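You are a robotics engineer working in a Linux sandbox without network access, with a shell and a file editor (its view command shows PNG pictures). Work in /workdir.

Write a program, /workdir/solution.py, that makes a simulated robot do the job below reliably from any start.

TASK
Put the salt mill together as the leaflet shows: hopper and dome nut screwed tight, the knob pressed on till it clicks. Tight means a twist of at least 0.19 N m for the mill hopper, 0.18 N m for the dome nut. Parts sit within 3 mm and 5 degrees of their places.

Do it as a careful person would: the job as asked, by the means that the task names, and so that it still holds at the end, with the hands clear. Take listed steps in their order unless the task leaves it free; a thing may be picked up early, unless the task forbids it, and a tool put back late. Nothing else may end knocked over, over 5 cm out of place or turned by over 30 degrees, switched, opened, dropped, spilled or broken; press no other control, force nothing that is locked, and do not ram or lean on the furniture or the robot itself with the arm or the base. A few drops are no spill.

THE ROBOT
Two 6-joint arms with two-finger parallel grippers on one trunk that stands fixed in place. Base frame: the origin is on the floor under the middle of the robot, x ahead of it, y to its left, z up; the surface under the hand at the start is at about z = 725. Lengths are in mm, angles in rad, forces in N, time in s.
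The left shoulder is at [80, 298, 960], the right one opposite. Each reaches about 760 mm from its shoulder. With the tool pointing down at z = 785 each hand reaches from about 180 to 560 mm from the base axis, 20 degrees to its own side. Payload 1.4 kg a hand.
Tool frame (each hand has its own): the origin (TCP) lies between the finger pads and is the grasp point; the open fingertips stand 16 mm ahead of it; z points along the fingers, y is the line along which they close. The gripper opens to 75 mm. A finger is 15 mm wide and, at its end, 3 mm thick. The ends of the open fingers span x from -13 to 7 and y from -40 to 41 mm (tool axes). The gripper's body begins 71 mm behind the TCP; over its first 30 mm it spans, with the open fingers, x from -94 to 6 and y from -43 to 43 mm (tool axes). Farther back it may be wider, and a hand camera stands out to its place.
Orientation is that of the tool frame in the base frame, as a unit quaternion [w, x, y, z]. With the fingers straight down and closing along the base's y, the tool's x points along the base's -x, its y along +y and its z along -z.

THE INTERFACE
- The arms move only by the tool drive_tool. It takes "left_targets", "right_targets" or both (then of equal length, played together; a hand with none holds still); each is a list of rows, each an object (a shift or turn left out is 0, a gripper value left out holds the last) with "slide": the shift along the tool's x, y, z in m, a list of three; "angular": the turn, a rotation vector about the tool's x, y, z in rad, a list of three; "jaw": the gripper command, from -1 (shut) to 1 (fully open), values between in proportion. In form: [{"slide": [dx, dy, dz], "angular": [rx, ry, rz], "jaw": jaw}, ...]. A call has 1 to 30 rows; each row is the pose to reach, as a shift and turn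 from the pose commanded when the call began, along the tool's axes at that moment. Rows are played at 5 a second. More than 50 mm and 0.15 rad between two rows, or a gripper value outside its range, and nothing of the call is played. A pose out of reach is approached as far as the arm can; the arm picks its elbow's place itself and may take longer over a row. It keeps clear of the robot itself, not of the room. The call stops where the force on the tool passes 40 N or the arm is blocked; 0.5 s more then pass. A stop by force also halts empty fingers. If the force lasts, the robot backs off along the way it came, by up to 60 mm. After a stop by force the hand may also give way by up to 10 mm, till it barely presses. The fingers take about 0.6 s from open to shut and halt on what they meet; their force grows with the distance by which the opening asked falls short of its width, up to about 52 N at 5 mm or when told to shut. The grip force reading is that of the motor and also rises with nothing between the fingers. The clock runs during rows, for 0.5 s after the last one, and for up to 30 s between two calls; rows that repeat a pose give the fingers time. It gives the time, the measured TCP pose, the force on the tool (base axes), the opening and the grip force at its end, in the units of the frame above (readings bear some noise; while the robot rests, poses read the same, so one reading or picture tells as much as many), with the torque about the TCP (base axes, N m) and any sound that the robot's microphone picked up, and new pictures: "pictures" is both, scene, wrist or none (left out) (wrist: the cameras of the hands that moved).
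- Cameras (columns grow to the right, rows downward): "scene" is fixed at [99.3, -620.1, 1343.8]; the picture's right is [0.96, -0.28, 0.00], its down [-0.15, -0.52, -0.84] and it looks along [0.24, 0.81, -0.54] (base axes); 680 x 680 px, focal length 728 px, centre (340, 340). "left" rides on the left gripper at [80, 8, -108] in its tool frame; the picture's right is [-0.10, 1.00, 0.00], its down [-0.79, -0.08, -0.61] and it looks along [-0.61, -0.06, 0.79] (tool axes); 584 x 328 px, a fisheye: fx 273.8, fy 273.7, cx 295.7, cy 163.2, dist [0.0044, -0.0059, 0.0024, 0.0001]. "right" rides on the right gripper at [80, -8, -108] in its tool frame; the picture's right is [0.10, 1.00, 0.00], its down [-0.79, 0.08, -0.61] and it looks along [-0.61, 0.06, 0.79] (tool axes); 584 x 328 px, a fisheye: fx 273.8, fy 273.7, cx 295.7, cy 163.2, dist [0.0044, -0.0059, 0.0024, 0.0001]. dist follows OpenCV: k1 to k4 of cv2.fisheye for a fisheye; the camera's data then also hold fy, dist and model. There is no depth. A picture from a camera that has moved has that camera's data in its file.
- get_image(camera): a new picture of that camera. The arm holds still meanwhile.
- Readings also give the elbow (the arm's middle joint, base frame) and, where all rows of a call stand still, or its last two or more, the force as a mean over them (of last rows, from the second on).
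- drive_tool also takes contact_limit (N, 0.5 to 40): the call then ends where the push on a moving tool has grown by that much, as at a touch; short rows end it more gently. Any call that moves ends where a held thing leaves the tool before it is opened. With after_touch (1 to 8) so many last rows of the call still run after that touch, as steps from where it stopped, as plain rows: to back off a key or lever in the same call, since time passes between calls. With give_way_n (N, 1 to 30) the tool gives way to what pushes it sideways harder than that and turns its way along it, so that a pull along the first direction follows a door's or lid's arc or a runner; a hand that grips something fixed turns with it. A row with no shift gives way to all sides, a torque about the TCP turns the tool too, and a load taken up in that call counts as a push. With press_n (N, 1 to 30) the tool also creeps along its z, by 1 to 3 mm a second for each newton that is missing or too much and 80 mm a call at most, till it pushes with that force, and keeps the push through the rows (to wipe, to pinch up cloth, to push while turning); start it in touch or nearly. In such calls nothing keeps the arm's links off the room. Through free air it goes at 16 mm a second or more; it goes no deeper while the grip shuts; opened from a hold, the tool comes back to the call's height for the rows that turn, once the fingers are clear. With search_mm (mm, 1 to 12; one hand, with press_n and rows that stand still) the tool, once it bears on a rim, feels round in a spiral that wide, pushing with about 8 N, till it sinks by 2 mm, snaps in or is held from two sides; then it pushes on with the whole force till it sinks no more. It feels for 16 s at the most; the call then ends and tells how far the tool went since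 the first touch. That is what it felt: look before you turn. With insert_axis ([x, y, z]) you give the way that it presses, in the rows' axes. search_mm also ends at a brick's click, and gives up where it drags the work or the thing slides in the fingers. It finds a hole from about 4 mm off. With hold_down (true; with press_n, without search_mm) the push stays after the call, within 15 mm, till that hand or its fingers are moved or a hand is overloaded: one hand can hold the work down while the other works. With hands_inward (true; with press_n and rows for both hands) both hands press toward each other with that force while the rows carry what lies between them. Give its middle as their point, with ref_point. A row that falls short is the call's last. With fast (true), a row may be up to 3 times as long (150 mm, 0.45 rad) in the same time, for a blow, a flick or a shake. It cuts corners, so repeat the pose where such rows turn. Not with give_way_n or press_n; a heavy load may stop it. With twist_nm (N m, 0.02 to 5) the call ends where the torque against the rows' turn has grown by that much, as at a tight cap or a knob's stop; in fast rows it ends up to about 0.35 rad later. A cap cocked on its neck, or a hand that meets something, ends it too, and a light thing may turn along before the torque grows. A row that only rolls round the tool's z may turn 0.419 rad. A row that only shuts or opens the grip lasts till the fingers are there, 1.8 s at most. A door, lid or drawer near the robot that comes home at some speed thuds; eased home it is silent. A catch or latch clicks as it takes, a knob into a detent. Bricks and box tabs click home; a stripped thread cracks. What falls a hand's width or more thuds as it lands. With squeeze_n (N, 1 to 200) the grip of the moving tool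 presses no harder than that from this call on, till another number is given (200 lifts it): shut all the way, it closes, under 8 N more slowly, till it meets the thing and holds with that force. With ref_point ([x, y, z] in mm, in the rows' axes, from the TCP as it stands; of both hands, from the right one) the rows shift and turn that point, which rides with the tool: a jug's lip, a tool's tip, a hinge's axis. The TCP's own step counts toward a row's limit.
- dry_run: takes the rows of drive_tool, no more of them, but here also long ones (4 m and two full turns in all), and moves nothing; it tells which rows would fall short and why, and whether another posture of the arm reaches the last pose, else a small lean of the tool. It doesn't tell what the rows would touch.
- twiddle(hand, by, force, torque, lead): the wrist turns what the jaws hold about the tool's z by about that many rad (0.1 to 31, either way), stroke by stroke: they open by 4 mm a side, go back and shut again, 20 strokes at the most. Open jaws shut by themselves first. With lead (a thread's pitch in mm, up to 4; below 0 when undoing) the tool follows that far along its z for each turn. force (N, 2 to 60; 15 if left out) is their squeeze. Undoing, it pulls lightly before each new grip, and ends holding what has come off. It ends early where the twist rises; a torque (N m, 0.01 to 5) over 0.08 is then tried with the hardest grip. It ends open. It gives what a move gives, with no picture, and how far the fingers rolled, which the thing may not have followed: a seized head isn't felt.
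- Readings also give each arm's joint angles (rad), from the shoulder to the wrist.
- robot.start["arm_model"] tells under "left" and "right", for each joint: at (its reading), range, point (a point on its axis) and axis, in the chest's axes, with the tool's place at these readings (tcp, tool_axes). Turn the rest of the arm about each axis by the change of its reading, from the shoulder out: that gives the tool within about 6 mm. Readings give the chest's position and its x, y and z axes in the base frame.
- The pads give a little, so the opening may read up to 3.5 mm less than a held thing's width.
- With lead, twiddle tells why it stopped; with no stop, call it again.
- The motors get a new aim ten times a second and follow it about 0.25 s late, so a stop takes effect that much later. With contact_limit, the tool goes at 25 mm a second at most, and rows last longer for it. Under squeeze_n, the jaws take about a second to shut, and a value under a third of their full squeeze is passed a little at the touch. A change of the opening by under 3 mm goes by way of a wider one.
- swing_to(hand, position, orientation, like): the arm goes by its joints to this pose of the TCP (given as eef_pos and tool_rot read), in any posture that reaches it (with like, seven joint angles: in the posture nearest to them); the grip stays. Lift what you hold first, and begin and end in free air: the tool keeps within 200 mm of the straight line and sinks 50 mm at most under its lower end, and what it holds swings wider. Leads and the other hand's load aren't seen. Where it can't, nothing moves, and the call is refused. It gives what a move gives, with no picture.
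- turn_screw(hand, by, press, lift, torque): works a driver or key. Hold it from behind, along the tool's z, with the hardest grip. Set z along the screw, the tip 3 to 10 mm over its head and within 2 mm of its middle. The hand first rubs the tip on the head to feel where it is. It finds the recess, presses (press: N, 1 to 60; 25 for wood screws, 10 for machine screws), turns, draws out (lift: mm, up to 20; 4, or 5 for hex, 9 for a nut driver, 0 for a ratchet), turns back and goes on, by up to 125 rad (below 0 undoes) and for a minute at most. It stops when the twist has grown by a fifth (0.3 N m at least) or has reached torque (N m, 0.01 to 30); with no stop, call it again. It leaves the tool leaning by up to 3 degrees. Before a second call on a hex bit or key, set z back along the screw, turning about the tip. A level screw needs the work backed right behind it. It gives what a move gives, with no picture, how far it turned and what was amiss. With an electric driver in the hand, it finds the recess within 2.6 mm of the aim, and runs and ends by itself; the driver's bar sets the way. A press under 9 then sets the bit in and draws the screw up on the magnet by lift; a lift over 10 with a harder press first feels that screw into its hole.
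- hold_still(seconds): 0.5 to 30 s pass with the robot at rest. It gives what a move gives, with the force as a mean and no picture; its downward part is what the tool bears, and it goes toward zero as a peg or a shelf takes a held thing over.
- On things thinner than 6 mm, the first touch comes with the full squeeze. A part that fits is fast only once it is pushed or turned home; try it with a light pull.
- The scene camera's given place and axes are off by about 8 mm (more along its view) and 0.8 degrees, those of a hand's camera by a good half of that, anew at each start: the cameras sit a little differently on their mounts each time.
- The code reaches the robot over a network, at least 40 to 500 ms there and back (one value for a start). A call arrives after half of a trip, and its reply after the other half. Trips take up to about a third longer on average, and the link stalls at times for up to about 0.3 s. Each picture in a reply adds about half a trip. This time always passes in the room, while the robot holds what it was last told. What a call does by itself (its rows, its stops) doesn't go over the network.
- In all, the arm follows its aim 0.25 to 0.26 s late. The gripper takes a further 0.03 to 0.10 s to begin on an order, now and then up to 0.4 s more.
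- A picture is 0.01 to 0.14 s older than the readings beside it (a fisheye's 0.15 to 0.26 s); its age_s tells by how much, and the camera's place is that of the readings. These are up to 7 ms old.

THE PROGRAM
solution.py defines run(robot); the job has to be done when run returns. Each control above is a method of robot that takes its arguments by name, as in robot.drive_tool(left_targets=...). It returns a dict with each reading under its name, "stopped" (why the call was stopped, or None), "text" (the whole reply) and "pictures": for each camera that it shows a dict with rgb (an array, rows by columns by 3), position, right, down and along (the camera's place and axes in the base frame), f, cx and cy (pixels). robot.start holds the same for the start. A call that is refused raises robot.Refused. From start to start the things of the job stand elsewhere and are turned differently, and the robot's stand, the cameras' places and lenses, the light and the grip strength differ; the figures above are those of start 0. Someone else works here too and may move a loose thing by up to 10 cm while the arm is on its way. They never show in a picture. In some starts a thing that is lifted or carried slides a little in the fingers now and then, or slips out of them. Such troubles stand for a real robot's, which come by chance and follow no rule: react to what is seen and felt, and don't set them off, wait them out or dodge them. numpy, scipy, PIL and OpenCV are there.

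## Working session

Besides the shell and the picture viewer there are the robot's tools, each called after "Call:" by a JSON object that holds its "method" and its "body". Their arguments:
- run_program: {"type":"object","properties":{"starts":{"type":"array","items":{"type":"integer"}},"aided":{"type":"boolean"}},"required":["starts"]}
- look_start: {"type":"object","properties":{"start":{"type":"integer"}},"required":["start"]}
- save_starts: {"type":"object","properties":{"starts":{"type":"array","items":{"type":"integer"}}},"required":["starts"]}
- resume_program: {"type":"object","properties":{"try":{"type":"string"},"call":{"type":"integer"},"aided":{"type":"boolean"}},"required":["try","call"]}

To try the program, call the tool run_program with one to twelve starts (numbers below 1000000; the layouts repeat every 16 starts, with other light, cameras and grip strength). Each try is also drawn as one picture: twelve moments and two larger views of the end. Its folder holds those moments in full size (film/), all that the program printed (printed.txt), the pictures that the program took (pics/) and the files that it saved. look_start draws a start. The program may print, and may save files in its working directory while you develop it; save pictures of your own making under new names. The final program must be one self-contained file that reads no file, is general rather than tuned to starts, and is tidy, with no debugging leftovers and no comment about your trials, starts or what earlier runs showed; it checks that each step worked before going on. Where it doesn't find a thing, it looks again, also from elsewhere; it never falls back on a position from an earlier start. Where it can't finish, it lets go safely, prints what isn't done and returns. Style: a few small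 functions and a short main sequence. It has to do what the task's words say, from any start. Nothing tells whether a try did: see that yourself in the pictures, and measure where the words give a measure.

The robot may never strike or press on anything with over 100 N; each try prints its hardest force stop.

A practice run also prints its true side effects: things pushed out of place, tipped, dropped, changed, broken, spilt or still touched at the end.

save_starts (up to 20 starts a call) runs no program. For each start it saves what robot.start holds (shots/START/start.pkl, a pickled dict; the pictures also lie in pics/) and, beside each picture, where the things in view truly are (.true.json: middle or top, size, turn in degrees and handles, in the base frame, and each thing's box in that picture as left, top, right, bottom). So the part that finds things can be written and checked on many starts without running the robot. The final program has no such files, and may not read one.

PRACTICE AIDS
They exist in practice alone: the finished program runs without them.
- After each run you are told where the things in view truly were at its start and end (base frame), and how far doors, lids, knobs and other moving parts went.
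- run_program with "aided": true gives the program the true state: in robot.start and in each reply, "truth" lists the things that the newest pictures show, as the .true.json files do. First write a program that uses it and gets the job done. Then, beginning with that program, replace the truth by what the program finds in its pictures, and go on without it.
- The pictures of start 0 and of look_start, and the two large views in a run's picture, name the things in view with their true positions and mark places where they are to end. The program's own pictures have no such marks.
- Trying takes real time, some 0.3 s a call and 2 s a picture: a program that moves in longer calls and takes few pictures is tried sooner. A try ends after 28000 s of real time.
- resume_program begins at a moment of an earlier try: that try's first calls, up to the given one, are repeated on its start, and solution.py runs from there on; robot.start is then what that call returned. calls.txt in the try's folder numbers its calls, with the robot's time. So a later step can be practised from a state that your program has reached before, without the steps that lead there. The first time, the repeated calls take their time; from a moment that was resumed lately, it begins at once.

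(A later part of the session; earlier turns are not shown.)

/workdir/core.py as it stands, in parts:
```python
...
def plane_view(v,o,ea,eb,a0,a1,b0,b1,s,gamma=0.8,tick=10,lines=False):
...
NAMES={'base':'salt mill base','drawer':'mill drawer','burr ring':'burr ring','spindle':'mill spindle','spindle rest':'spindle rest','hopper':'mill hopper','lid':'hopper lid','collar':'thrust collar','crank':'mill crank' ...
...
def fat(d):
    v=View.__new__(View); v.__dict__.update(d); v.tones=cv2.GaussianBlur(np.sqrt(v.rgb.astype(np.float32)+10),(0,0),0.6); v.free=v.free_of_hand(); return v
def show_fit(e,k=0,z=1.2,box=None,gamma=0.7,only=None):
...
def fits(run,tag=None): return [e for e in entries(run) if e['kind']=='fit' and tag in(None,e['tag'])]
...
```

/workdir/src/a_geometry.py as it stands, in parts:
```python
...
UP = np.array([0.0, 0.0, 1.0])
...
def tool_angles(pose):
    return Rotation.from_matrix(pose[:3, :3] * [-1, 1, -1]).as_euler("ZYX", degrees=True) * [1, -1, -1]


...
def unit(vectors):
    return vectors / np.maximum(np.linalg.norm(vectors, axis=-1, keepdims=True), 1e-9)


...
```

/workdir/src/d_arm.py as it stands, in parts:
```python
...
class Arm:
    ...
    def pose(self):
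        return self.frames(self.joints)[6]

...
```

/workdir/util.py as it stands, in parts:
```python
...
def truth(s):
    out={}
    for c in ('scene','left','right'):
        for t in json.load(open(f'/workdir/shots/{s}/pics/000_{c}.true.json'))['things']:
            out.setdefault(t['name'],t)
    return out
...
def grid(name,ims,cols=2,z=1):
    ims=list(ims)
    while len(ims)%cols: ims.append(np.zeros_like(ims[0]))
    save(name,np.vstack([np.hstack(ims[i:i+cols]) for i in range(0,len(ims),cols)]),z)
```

```bash
cd /workdir; cat runs/017_start3/trace.txt | tr -s ' ' | grep -v "measure base" | cut -c1-190 | head -120
```

```text
[390 892s] restored /workdir/runs/014_start3/ck_390.key 0.20000000000004547
[392 899s] measure lid 1 q0.61 d [ 0.2 0.2 -0.4] r [-0. -0. -0.] at [ 353.5 -101.4 724.2] -0 sup [51] true([363.0, -94.0] y-114.0 t0 z725.0)
[396 905s] grip lid 1 q0.72 d [ 2.3 -2.7 0.2] r [ 1. 0.3 -0. ] at [ 355.3 -103.8 724.1] 0 sup [32] true([365.0, -94.0] y-114.0 t0 z725.0)
[402 920s] measure spindle 1 q0.46 d [ 0. -0.2 0.3] r [ 0.4 -0.1 -0. ] at [466.4 13. 787.4] 2 sup [165, 136] true([474.0, 23.0] y-103.0 t0 z787.0)
[402 920s] grip lid 1 q0.59 d [-0.6 0.5 -0. ] r [ 1.1 1.5 -0. ] at [463.9 15.7 908.8] 32 sup [165, 136] true([470.0, 26.0] y-82.0 t1 z909.0)
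[415 937s] measure spindle 1 q0.51 d [ 0.1 0.1 -0. ] r [ 0.1 0.1 -0. ] at [466.3 13.2 787.1] 2 sup [183, 142] true([474.0, 23.0] y-103.0 t0 z787.0)
[415 937s] grip lid 1 q0.53 d [-0. -0.2 0.8] r [-1.4 -1.3 -0. ] at [466.7 12. 911.7] 32 sup [183, 142] true([473.0, 23.0] y-82.0 t4 z909.0)
[424 953s] over ['lid'] 183 [0.0, 0.0, 0.0] [0.5, -0.4, 3.5] true([474.0, 24.0] y-82.0 t2 z910.0)
[425 954s] dipped ['lid', 'spindle'] [-1.4, 1.1, -8.0] true([472.0, 25.0] y-82.0 t0 z900.0) true([474.0, 23.0] y-103.0 t0 z787.0)
[427 954s] measure spindle 1 q0.49 d [ 0.3 -0.2 -0.5] r [-0.1 0.3 0. ] at [466.7 13. 786.4] 2 sup [165, 145] true([474.0, 23.0] y-103.0 t0 z787.0)
[427 954s] grip lid 1 q0.51 d [-0.2 0.1 0.2] r [-0.3 -0.3 0. ] at [465.3 15. 899.9] 32 sup [165, 145] true([472.0, 25.0] y-82.0 t0 z899.0)
[436 966s] measure spindle 1 q0.33 d [ 0.3 -0.2 0. ] r [0.2 0.2 0. ] at [466.7 13. 787.1] 2 sup [164, 143] true([474.0, 23.0] y-103.0 t0 z787.0)
[436 966s] grip lid 1 q0.56 d [-0.2 0.1 0.3] r [-0.2 -0.1 0. ] at [467.7 13.6 897.6] 32 sup [164, 143] true([475.0, 24.0] y-82.0 t1 z896.0)
[437 970s] over ['lid'] 171 [0.0, 0.0, 0.0] [0.4, -0.3, 2.6] true([474.0, 23.0] y-81.0 t1 z897.0)
[438 972s] dipped ['lid', 'spindle'] [-0.3, 0.2, -5.5] true([474.0, 24.0] y-81.0 t0 z889.0) true([474.0, 23.0] y-103.0 t0 z787.0)
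[441 973s] measure spindle 1 q0.33 d [0.1 0.1 0.1] r [-0.1 0.1 -0. ] at [466.3 13.3 787.2] 2 sup [158, 146] true([474.0, 23.0] y-103.0 t0 z787.0)
[441 973s] grip lid 1 q0.58 d [-0.2 0.2 -0.1] r [ 0.5 0.1 -0. ] at [468.2 13.2 881.1] 32 sup [158, 146] true([475.0, 23.0] y-82.0 t1 z880.0)
[455 992s] measure spindle 1 q0.32 d [-0.1 0.1 -0.4] r [-0. -0.1 0. ] at [466.1 13.3 786.7] 2 sup [168, 141] true([474.0, 23.0] y-103.0 t0 z787.0)
[455 992s] grip lid 1 q0.55 d [-0.1 0.1 -0. ] r [0.1 0. 0. ] at [465.9 13.7 875.8] 32 sup [168, 141] true([473.0, 24.0] y-83.0 t1 z874.0)
[456 996s] over ['lid'] 149 [0.0, 0.0, 0.0] [0.3, -0.2, 3.1] true([473.0, 24.0] y-83.0 t1 z875.0)
[457 998s] dipped ['lid', 'spindle'] [1.0, -0.6, -3.0] true([474.0, 23.0] y-83.0 t1 z869.0) true([474.0, 23.0] y-103.0 t0 z787.0)
[460 999s] measure spindle 1 q0.31 d [ 0.1 0.1 -1.1] r [-0. -0.3 -0. ] at [466.3 13.4 786. ] 2 sup [146, 146] true([474.0, 23.0] y-103.0 t0 z787.0)
[460 999s] grip lid 1 q0.57 d [-0.2 0.1 -0. ] r [ 0.4 0.4 -0. ] at [467. 12.3 858.4] 32 sup [146, 146] true([474.0, 22.0] y-82.0 t2 z857.0)
[463 1004s] measure spindle 1 q0.34 d [ 0.6 -0.2 0.5] r [0.3 0.2 0. ] at [466.9 13. 787.9] 2 sup [151, 151] true([474.0, 23.0] y-103.0 t0 z787.0)
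[463 1004s] grip lid 1 q0.58 d [ 0.3 -0.2 -0.2] r [-0.3 -0.1 0. ] at [466.9 13.1 854.3] 31 sup [151, 151] true([474.0, 23.0] y-83.0 t1 z853.0)
[470 1016s] over ['lid'] 127 [0.0, 0.0, 0.0] [0.9, -0.7, 3.0] true([475.0, 23.0] y-82.0 t2 z853.0)
[471 1017s] dipped ['lid', 'spindle'] [-0.3, 0.3, -4.7] true([473.0, 24.0] y-82.0 t1 z846.0) true([474.0, 23.0] y-103.0 t0 z787.0)
[472 1019s] lowered ['lid'] -0.102 [-0.186, 0.143] true([473.0, 24.0] y-82.0 t1 z846.0)
[477 1023s] measure lid 1 q0.52 d [-0.6 0. -1. ] r [-0.5 -0.3 -0. ] at [466.5 12.6 846.2] 32 sup [168, 163] true([474.0, 23.0] y-82.0 t0 z846.0)
[477 1023s] height ['lid'] 121.0 true([474.0, 23.0] y-82.0 t0 z846.0)
[478 1027s] CHECKPOINT lid call 478 real 306 cpu 23
[481 1035s] measure collar 1 q0.86 d [ 3.4 1.1 -2. ] r [-0. 0. -0.] at [ 528.9 -211.2 722.3] -0 sup [30] true([537.0, -201.0] y-24.0 t0 z725.0)
[491 1049s] grip collar 1 q0.85 d [2.1 1. 0.7] r [-0.3 -0.4 -0. ] at [ 532.4 -210.4 723.4] -0 sup [7] true([541.0, -199.0] y-24.0 t1 z725.0)
[497 1067s] measure spindle 1 q0.45 d [ 0.2 -0.1 0.1] r [-0.1 0.1 0. ] at [466.8 12.5 787.5] 2 sup [139, 43] true([474.0, 23.0] y-103.0 t0 z787.0)
[497 1067s] grip collar 1 q0.57 d [-0.8 -0.6 0.4] r [-0.5 -0. 0. ] at [470.3 12.5 910.4] 17 sup [139, 43] true([477.0, 23.0] y-7.0 t0 z911.0)
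[511 1084s] measure spindle 1 q0.48 d [ 0.2 -0.1 0.3] r [-0. 0.1 0. ] at [466.7 12.6 787.9] 2 sup [139, 37] true([474.0, 23.0] y-103.0 t0 z787.0)
[511 1084s] grip collar 1 q0.49 d [-0.4 -0.3 0.2] r [-0.1 0.2 0. ] at [466.6 12.8 910.2] 17 sup [139, 37] true([474.0, 22.0] y-7.0 t1 z910.0)
[512 1088s] over ['collar'] 183 [0.0, 0.0, 0.0] [-0.0, 0.0, 2.3] true([474.0, 22.0] y-7.0 t1 z911.0)
[513 1089s] dipped ['collar', 'spindle'] [-1.3, -1.4, -16.2] true([473.0, 21.0] y-7.0 t2 z893.0) true([473.0, 22.0] y-103.0 t1 z787.0)
[515 1089s] measure spindle 1 q0.41 d [ 0.2 -0.3 0.4] r [ 0.1 -0.1 -0. ] at [466.6 12.3 787.9] 2 sup [126, 39] true([473.0, 22.0] y-103.0 t1 z787.0)
[515 1089s] grip collar 1 q0.50 d [-0.4 -0.1 0.1] r [ 0.1 0.5 -0. ] at [465.5 11.6 893. ] 17 sup [126, 39] true([473.0, 21.0] y-7.0 t2 z893.0)
[529 1107s] measure spindle 1 q0.50 d [ 0.1 -0.1 0. ] r [-0.4 0.2 -0. ] at [466.6 12.4 787.6] 2 sup [131, 35] true([474.0, 23.0] y-101.0 t0 z787.0)
[529 1107s] grip collar 1 q0.49 d [-2. -1.3 1. ] r [ 0.3 0.9 -0. ] at [464.8 10.6 899.8] 17 sup [131, 35] true([474.0, 22.0] y-7.0 t1 z899.0)
[535 1118s] over ['collar'] 171 [0.0, 0.0, 0.0] [0.4, 0.1, 3.3] true([476.0, 25.0] y-7.0 t1 z899.0)
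[536 1119s] dipped ['collar', 'spindle'] [0.6, 0.2, -1.0] true([477.0, 25.0] y-7.0 t1 z896.0) true([474.0, 23.0] y-101.0 t1 z787.0)
[537 1120s] dipped ['collar', 'spindle'] [1.0, 0.5, -1.0] true([477.0, 25.0] y-7.0 t1 z896.0) true([474.0, 24.0] y-101.0 t1 z787.0)
[539 1123s] over ['collar'] 171 [0.5, -0.8, 0.0] [0.9, -0.5, 3.0] true([477.0, 24.0] y-7.0 t1 z898.0)
[540 1125s] dipped ['collar', 'spindle'] [2.3, 0.4, -0.9] true([478.0, 25.0] y-7.0 t1 z896.0) true([475.0, 24.0] y-101.0 t2 z787.0)
[541 1126s] dipped ['collar', 'spindle'] [2.4, 0.5, -1.0] true([478.0, 25.0] y-7.0 t1 z896.0) true([475.0, 24.0] y-101.0 t2 z787.0)
[546 1132s] over ['collar'] 171 [-0.5, 0.8, 0.0] [-0.1, 1.2, 2.9] true([476.0, 25.0] y-8.0 t1 z898.0)
[547 1134s] dipped ['collar', 'spindle'] [-0.3, 1.1, -0.9] true([476.0, 25.0] y-8.0 t1 z896.0) true([474.0, 23.0] y-101.0 t1 z787.0)
[548 1135s] dipped ['collar', 'spindle'] [-0.1, 1.2, -1.0] true([476.0, 25.0] y-8.0 t1 z896.0) true([474.0, 24.0] y-101.0 t1 z787.0)
[553 1139s] measure spindle 1 q0.47 d [-0. -0.3 1. ] r [-0.1 0.2 -0. ] at [466.7 13.1 787.8] 2 sup [136, 37] true([474.0, 23.0] y-101.0 t0 z787.0)
[553 1139s] grip collar 1 q0.53 d [-0.4 -0.3 0.1] r [-0.5 0.2 0. ] at [466.1 12.7 899.7] 17 sup [136, 37] true([476.0, 24.0] y-7.0 t1 z899.0)
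[558 1148s] over ['collar'] 171 [-0.5, -0.9, 0.0] [-0.0, -0.9, 2.1] true([476.0, 24.0] y-7.0 t3 z896.0)
[559 1150s] dipped ['collar', 'spindle'] [1.0, -0.3, -0.1] true([477.0, 25.0] y-7.0 t3 z895.0) true([475.0, 24.0] y-101.0 t1 z787.0)
[560 1151s] dipped ['collar', 'spindle'] [1.6, 0.2, -0.2] true([478.0, 25.0] y-7.0 t3 z895.0) true([475.0, 24.0] y-101.0 t2 z787.0)
[562 1154s] over ['collar'] 171 [0.5, 0.9, 0.0] [0.7, 0.8, 3.0] true([477.0, 26.0] y-7.0 t3 z898.0)
[563 1155s] dipped ['collar', 'spindle'] [0.663, 0.583, 0.045] true([477.0, 26.0] y-7.0 t3 z895.0) true([474.0, 24.0] y-102.0 t1 z787.0)
[564 1156s] dipped ['collar', 'spindle'] [0.8, 0.6, -0.1] true([477.0, 26.0] y-7.0 t3 z895.0) true([474.0, 24.0] y-102.0 t1 z787.0)
[571 1165s] over ['collar'] 171 [-1.0, -0.0, 0.0] [-0.7, 0.6, 4.3] true([476.0, 26.0] y-7.0 t3 z898.0)
[572 1167s] dipped ['collar', 'spindle'] [-1.7, -0.5, -8.1] true([475.0, 25.0] y-6.0 t2 z887.0) true([474.0, 24.0] y-101.0 t1 z787.0)
[573 1169s] lowered ['collar'] 2.3 [0.362, 0.108] true([475.0, 25.0] y-7.0 t2 z875.0)
[574 1170s] lowered ['collar'] 2.0 [0.8, 0.5] true([476.0, 25.0] y-7.0 t2 z875.0)
[579 1175s] measure collar 1 q0.50 d [-0.9 -0.8 1.9] r [-0.5 0.3 -0. ] at [466. 13. 874.5] 19 sup [148, 35] true([473.0, 23.0] y-7.0 t0 z875.0)
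[579 1175s] height ['collar'] 149.9 true([473.0, 23.0] y-7.0 t0 z875.0)
[580 1178s] CHECKPOINT collar call 580 real 665 cpu 35
[583 1193s] measure crank 1 q0.68 d [-0.4 0.6 0.9] r [ 0. 0. -2.9] at [ 381.6 -228.5 725.3] 16 sup [17] true([426.0, -209.0] y19.0 t0 z725.0)
[587 1198s] grip crank 1 q0.55 d [0.8 2. 1.5] r [-0.2 -0.1 2.5] at [ 382.8 -226.8 726.5] 19 sup [9] true([425.0, -201.0] y28.0 t0 z725.0)
[594 1212s] measure crank 1 q0.63 d [ 0.1 -0.8 0.6] r [0. 0. 7.2] at [ 407.8 -173.4 725.6] -53 sup [26] true([440.0, -190.0] y-50.0 t0 z725.0)
[597 1224s] measure crank 1 q0.55 d [-2.1 1.6 1.7] r [-0. -0. 0.8] at [ 405.7 -171.8 727.2] -52 sup [46] true([440.0, -190.0] y-50.0 t0 z725.0)
[603 1232s] grip crank 1 q0.49 d [1.5 0.6 0.4] r [-0.2 -0.1 -3.1] at [ 405.9 -172.3 726.8] -55 sup [37] true([435.0, -194.0] y-60.0 t0 z725.0)
[610 1252s] measure spindle 1 q0.52 d [-0.1 -0. -0.3] r [ 0.1 -0. -0. ] at [467. 13.3 786.3] 3 sup [164, 33] true([474.0, 23.0] y-101.0 t0 z787.0)
[610 1252s] grip crank 1 q0.50 d [ 3.2 -2.8 -2.6] r [ 0.5 -0. 2.6] at [472.6 14. 912.7] -55 sup [164, 33] true([492.0, -5.0] y-63.0 t2 z911.0)
[618 1263s] measure spindle 1 q0.52 d [ 0.1 -0.1 -0.3] r [ 0.2 -0.1 0. ] at [467. 13.2 786.6] 3 sup [162, 33] true([474.0, 23.0] y-101.0 t0 z787.0)
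[618 1263s] grip crank 1 q0.42 d [ 0.3 -0.4 -0.2] r [ 0.3 0. -2.7] at [467.9 12.9 910.9] -61 sup [162, 33] true([485.0, -6.0] y-67.0 t1 z910.0)
[619 1268s] over ['crank'] 183 [0.0, 0.0, 0.0] [0.7, -0.4, 3.5] true([487.0, -5.0] y-64.0 t2 z910.0)
[620 1269s] dipped ['crank', 'spindle'] [0.9, -0.5, 0.7] true([487.0, -5.0] y-64.0 t2 z907.0) true([474.0, 23.0] y-101.0 t0 z787.0)
[621 1270s] dipped ['crank', 'spindle'] [1.0, -0.6, 0.8] true([487.0, -5.0] y-64.0 t2 z907.0) true([474.0, 23.0] y-101.0 t0 z787.0)
[624 1274s] over ['crank'] 183 [0.5, -0.8, 0.0] [1.0, -1.2, 2.3] true([488.0, -5.0] y-63.0 t2 z909.0)
[625 1276s] dipped ['crank', 'spindle'] [0.3, -0.7, -7.8] true([487.0, -5.0] y-63.0 t3 z897.0) true([473.0, 24.0] y-101.0 t1 z787.0)
[626 1277s] CHECKPOINT crank on tip call 626 real 862 cpu 46
[626 1277s] END real 862 cpu 46
```

```bash
cd /workdir; cat > t.py <<'E'
from core import *
F=fits('017_start3','grip')
sel=[e for e in F if e['n'] in (415,529,618)]
ims=[show_fit(e,k,1.25) for e in sel for k in (0,1)]
grid('a',ims,2,1)
for e in sel: print([ (v['pose'][:3,3],tool_angles(v['hand'])) for v in e['views']])
E
python3 t.py
```

```text
[(array([ 364.58,   83.44, 1001.19]), array([-27.5 ,  23.5 ,   0.94])), (array([ 342.15, -165.98,  937.27]), array([12.59, 31.36,  0.18]))]
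[(array([359.21, -69.9 , 958.22]), array([31.69, 34.56, -1.43])), (array([398.16, 176.2 , 933.85]), array([-107.12,   49.9 ,   -0.08]))]
[(array([372.58, 106.33, 986.39]), array([-37.74,  27.55,   0.71])), (array([ 366.52, -142.96,  931.28]), array([96.82, 49.79,  0.12]))]
```

View /workdir/v/a.png

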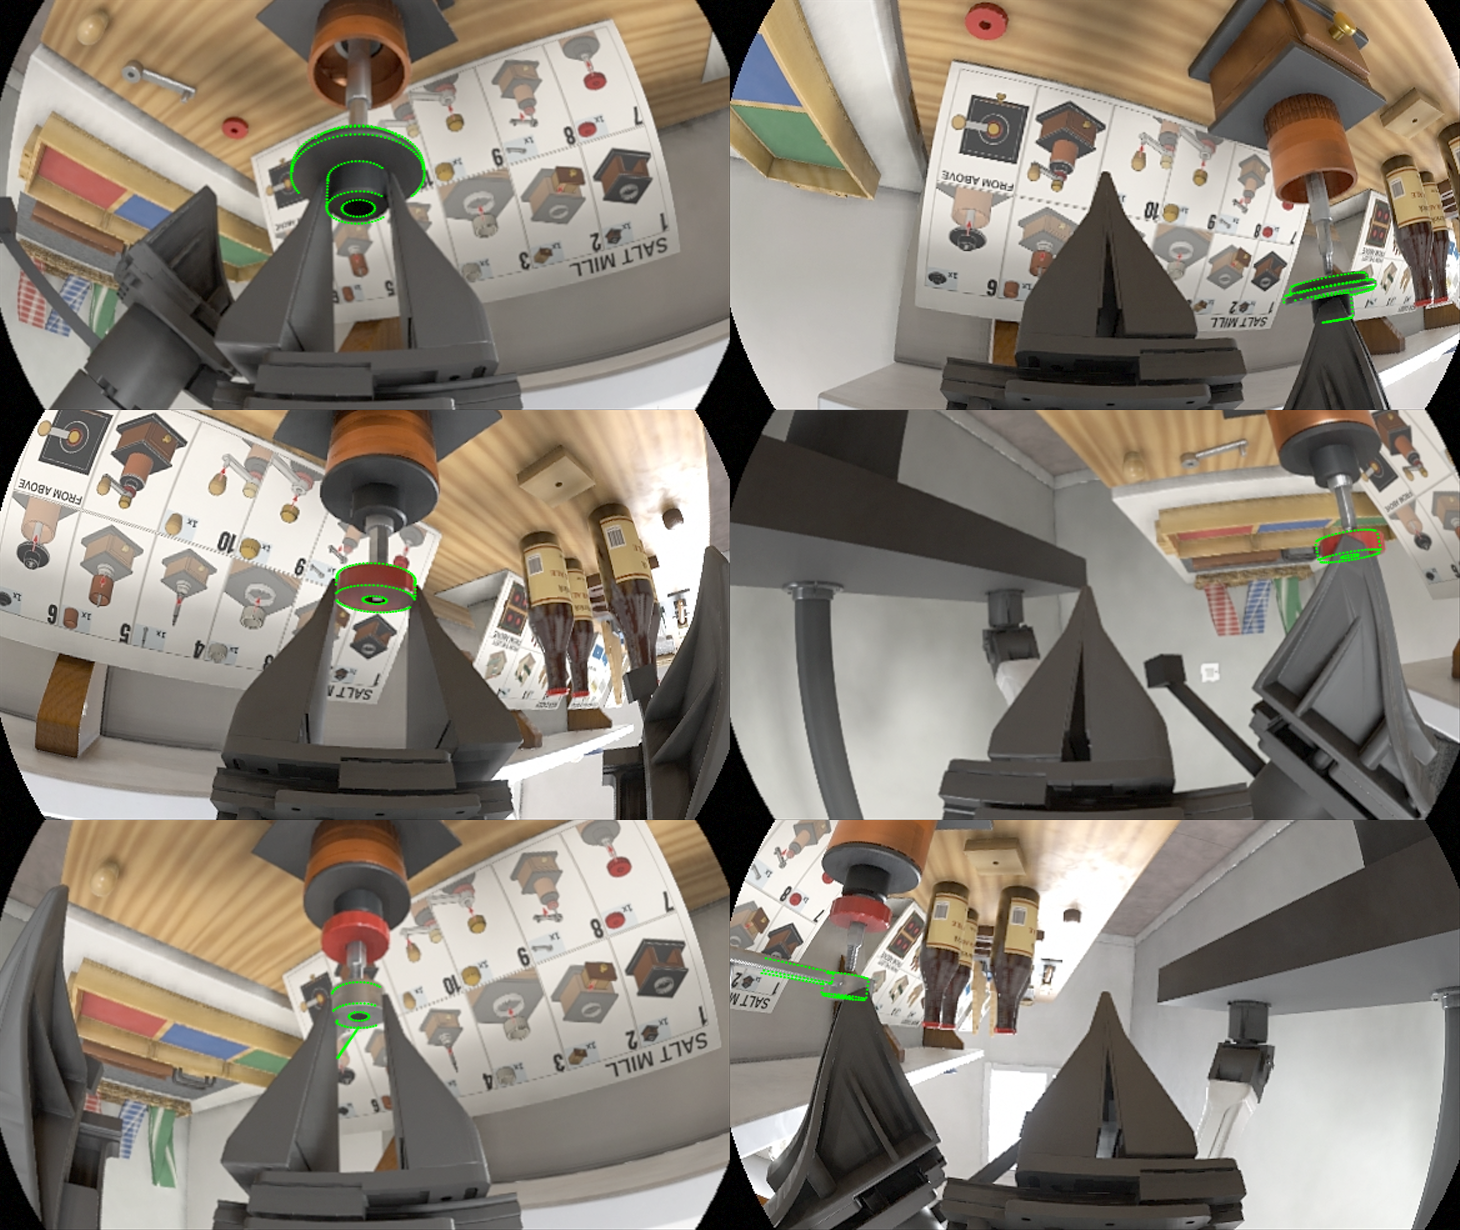

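```bash
cd /workdir; cat > t.py <<'E'
from core import *
F=fits('017_start3','grip')
E={e['n']:e for e in F}
ims=[]
for n,k in ((415,1),(511,1),(610,1),(618,1),(618,0),(511,0)):
    e=E[n]; v=fat(e['views'][k]); c=e['all']['spindle'][:3,3]; z0=e['all']['base'][2,3]
    d=unit(np.r_[c[:2]-v.pose[:2,3],0]); r=np.cross(d,UP)
    ims.append(plane_view(v,np.r_[c[:2],z0],r,UP,-34,34,135,215,7,0.8,5))
grid('a',ims,3,1)
E
python3 t.py
```

```text
(no output)
```

View /workdir/v/a.png

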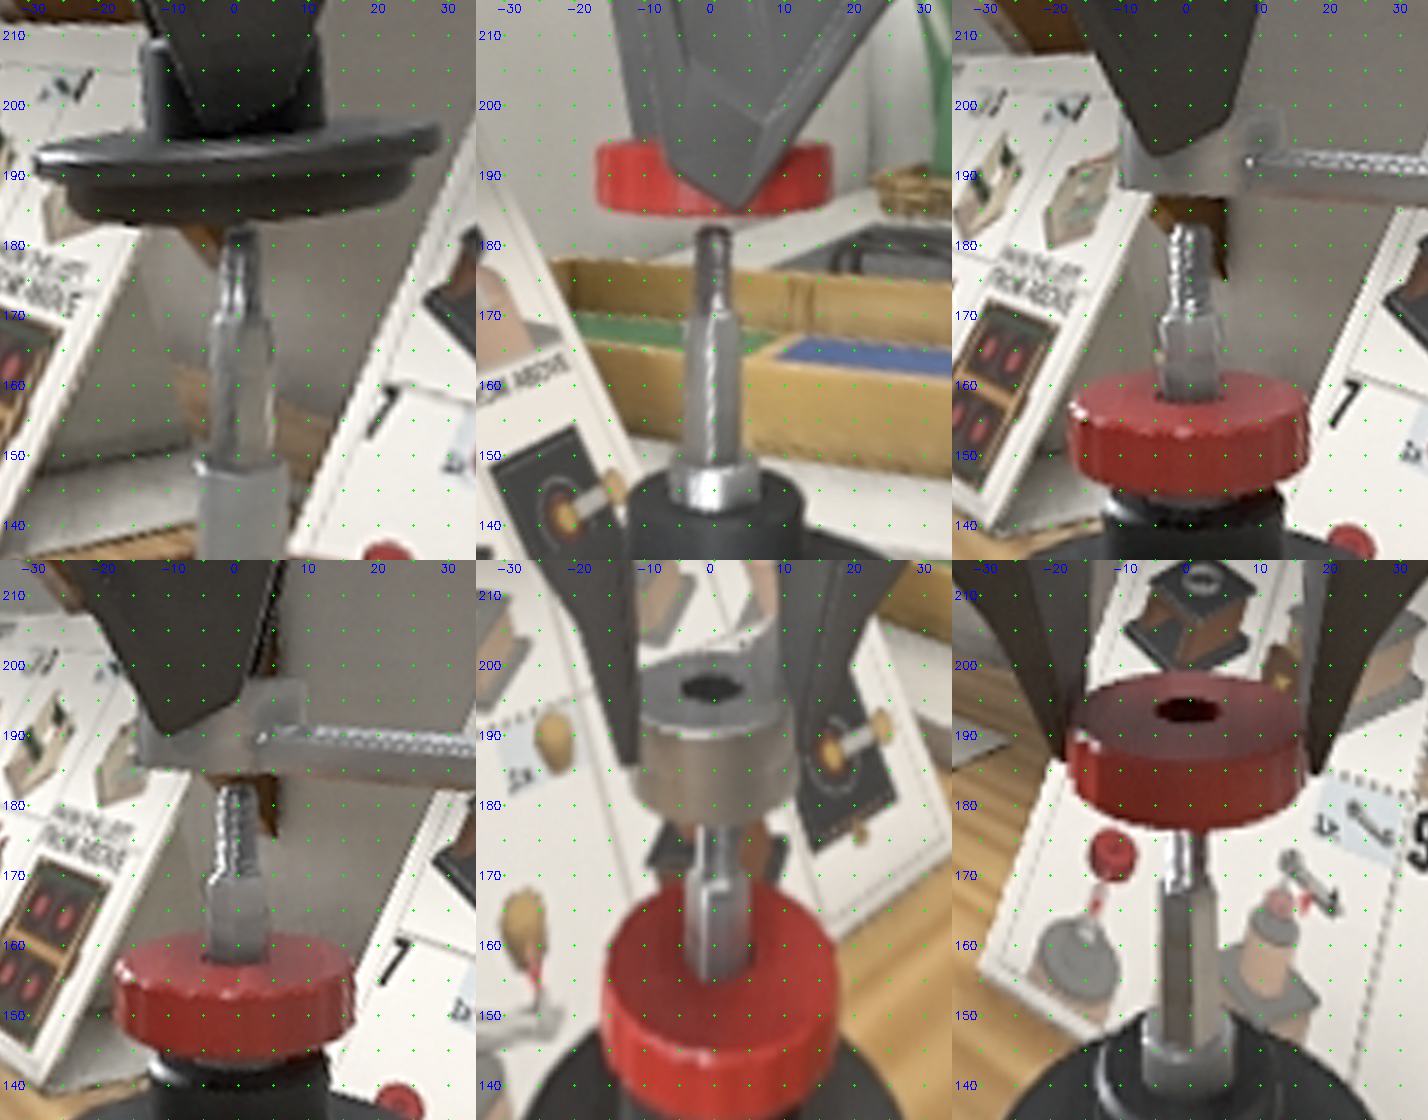

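```bash
cd /workdir; cat > t.py <<'E'
from core import *
T=truth(3)
for n,k in NAMES.items():
    if k in T: print(n,{a:b for a,b in T[k].items() if a not in('name','box','centre')})
F=[e for e in fits('017_start3') if e['names'][0]=='crank']
ims=[]
for e in F[:5]:
    ims.append(show_fit(e,0,480,'auto'))
e=F[-1]; ims.append(show_fit(e,1,480,'auto'))
grid('a',ims,3,1)
E
python3 t.py
```

```text
base {'size': [116.0, 116.0, 82.0], 'yaw': -90.0, 'tilt': 0, 'foot_top_z': [725.0, 807.0]}
drawer {'size': [70.0, 103.0, 42.0], 'yaw': -90.0, 'tilt': 0, 'foot_top_z': [725.0, 767.0]}
burr ring {'size': [36.0, 36.0, 20.0], 'yaw': -93.0, 'tilt': 0, 'foot_top_z': [725.0, 745.0]}
spindle {'size': [24.0, 24.0, 121.0], 'yaw': -79.0, 'tilt': 0, 'foot_top_z': [731.0, 852.0]}
hopper {'size': [58.0, 58.0, 55.0], 'yaw': 5.0, 'tilt': 0, 'foot_top_z': [725.0, 780.0]}
lid {'size': [58.0, 58.0, 24.0], 'yaw': -114.0, 'tilt': 0, 'foot_top_z': [725.0, 749.0]}
collar {'size': [34.0, 34.0, 9.0], 'yaw': -24.0, 'tilt': 0, 'foot_top_z': [725.0, 734.0]}
crank {'size': [90.0, 25.0, 20.0], 'yaw': 19.0, 'tilt': 0, 'foot_top_z': [725.0, 745.0]}
dome nut {'size': [26.0, 26.0, 20.0], 'yaw': -65.0, 'tilt': 0, 'foot_top_z': [725.0, 745.0]}
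knob {'size': [29.0, 29.0, 34.0], 'yaw': -23.0, 'tilt': 0, 'foot_top_z': [725.0, 759.0]}
```

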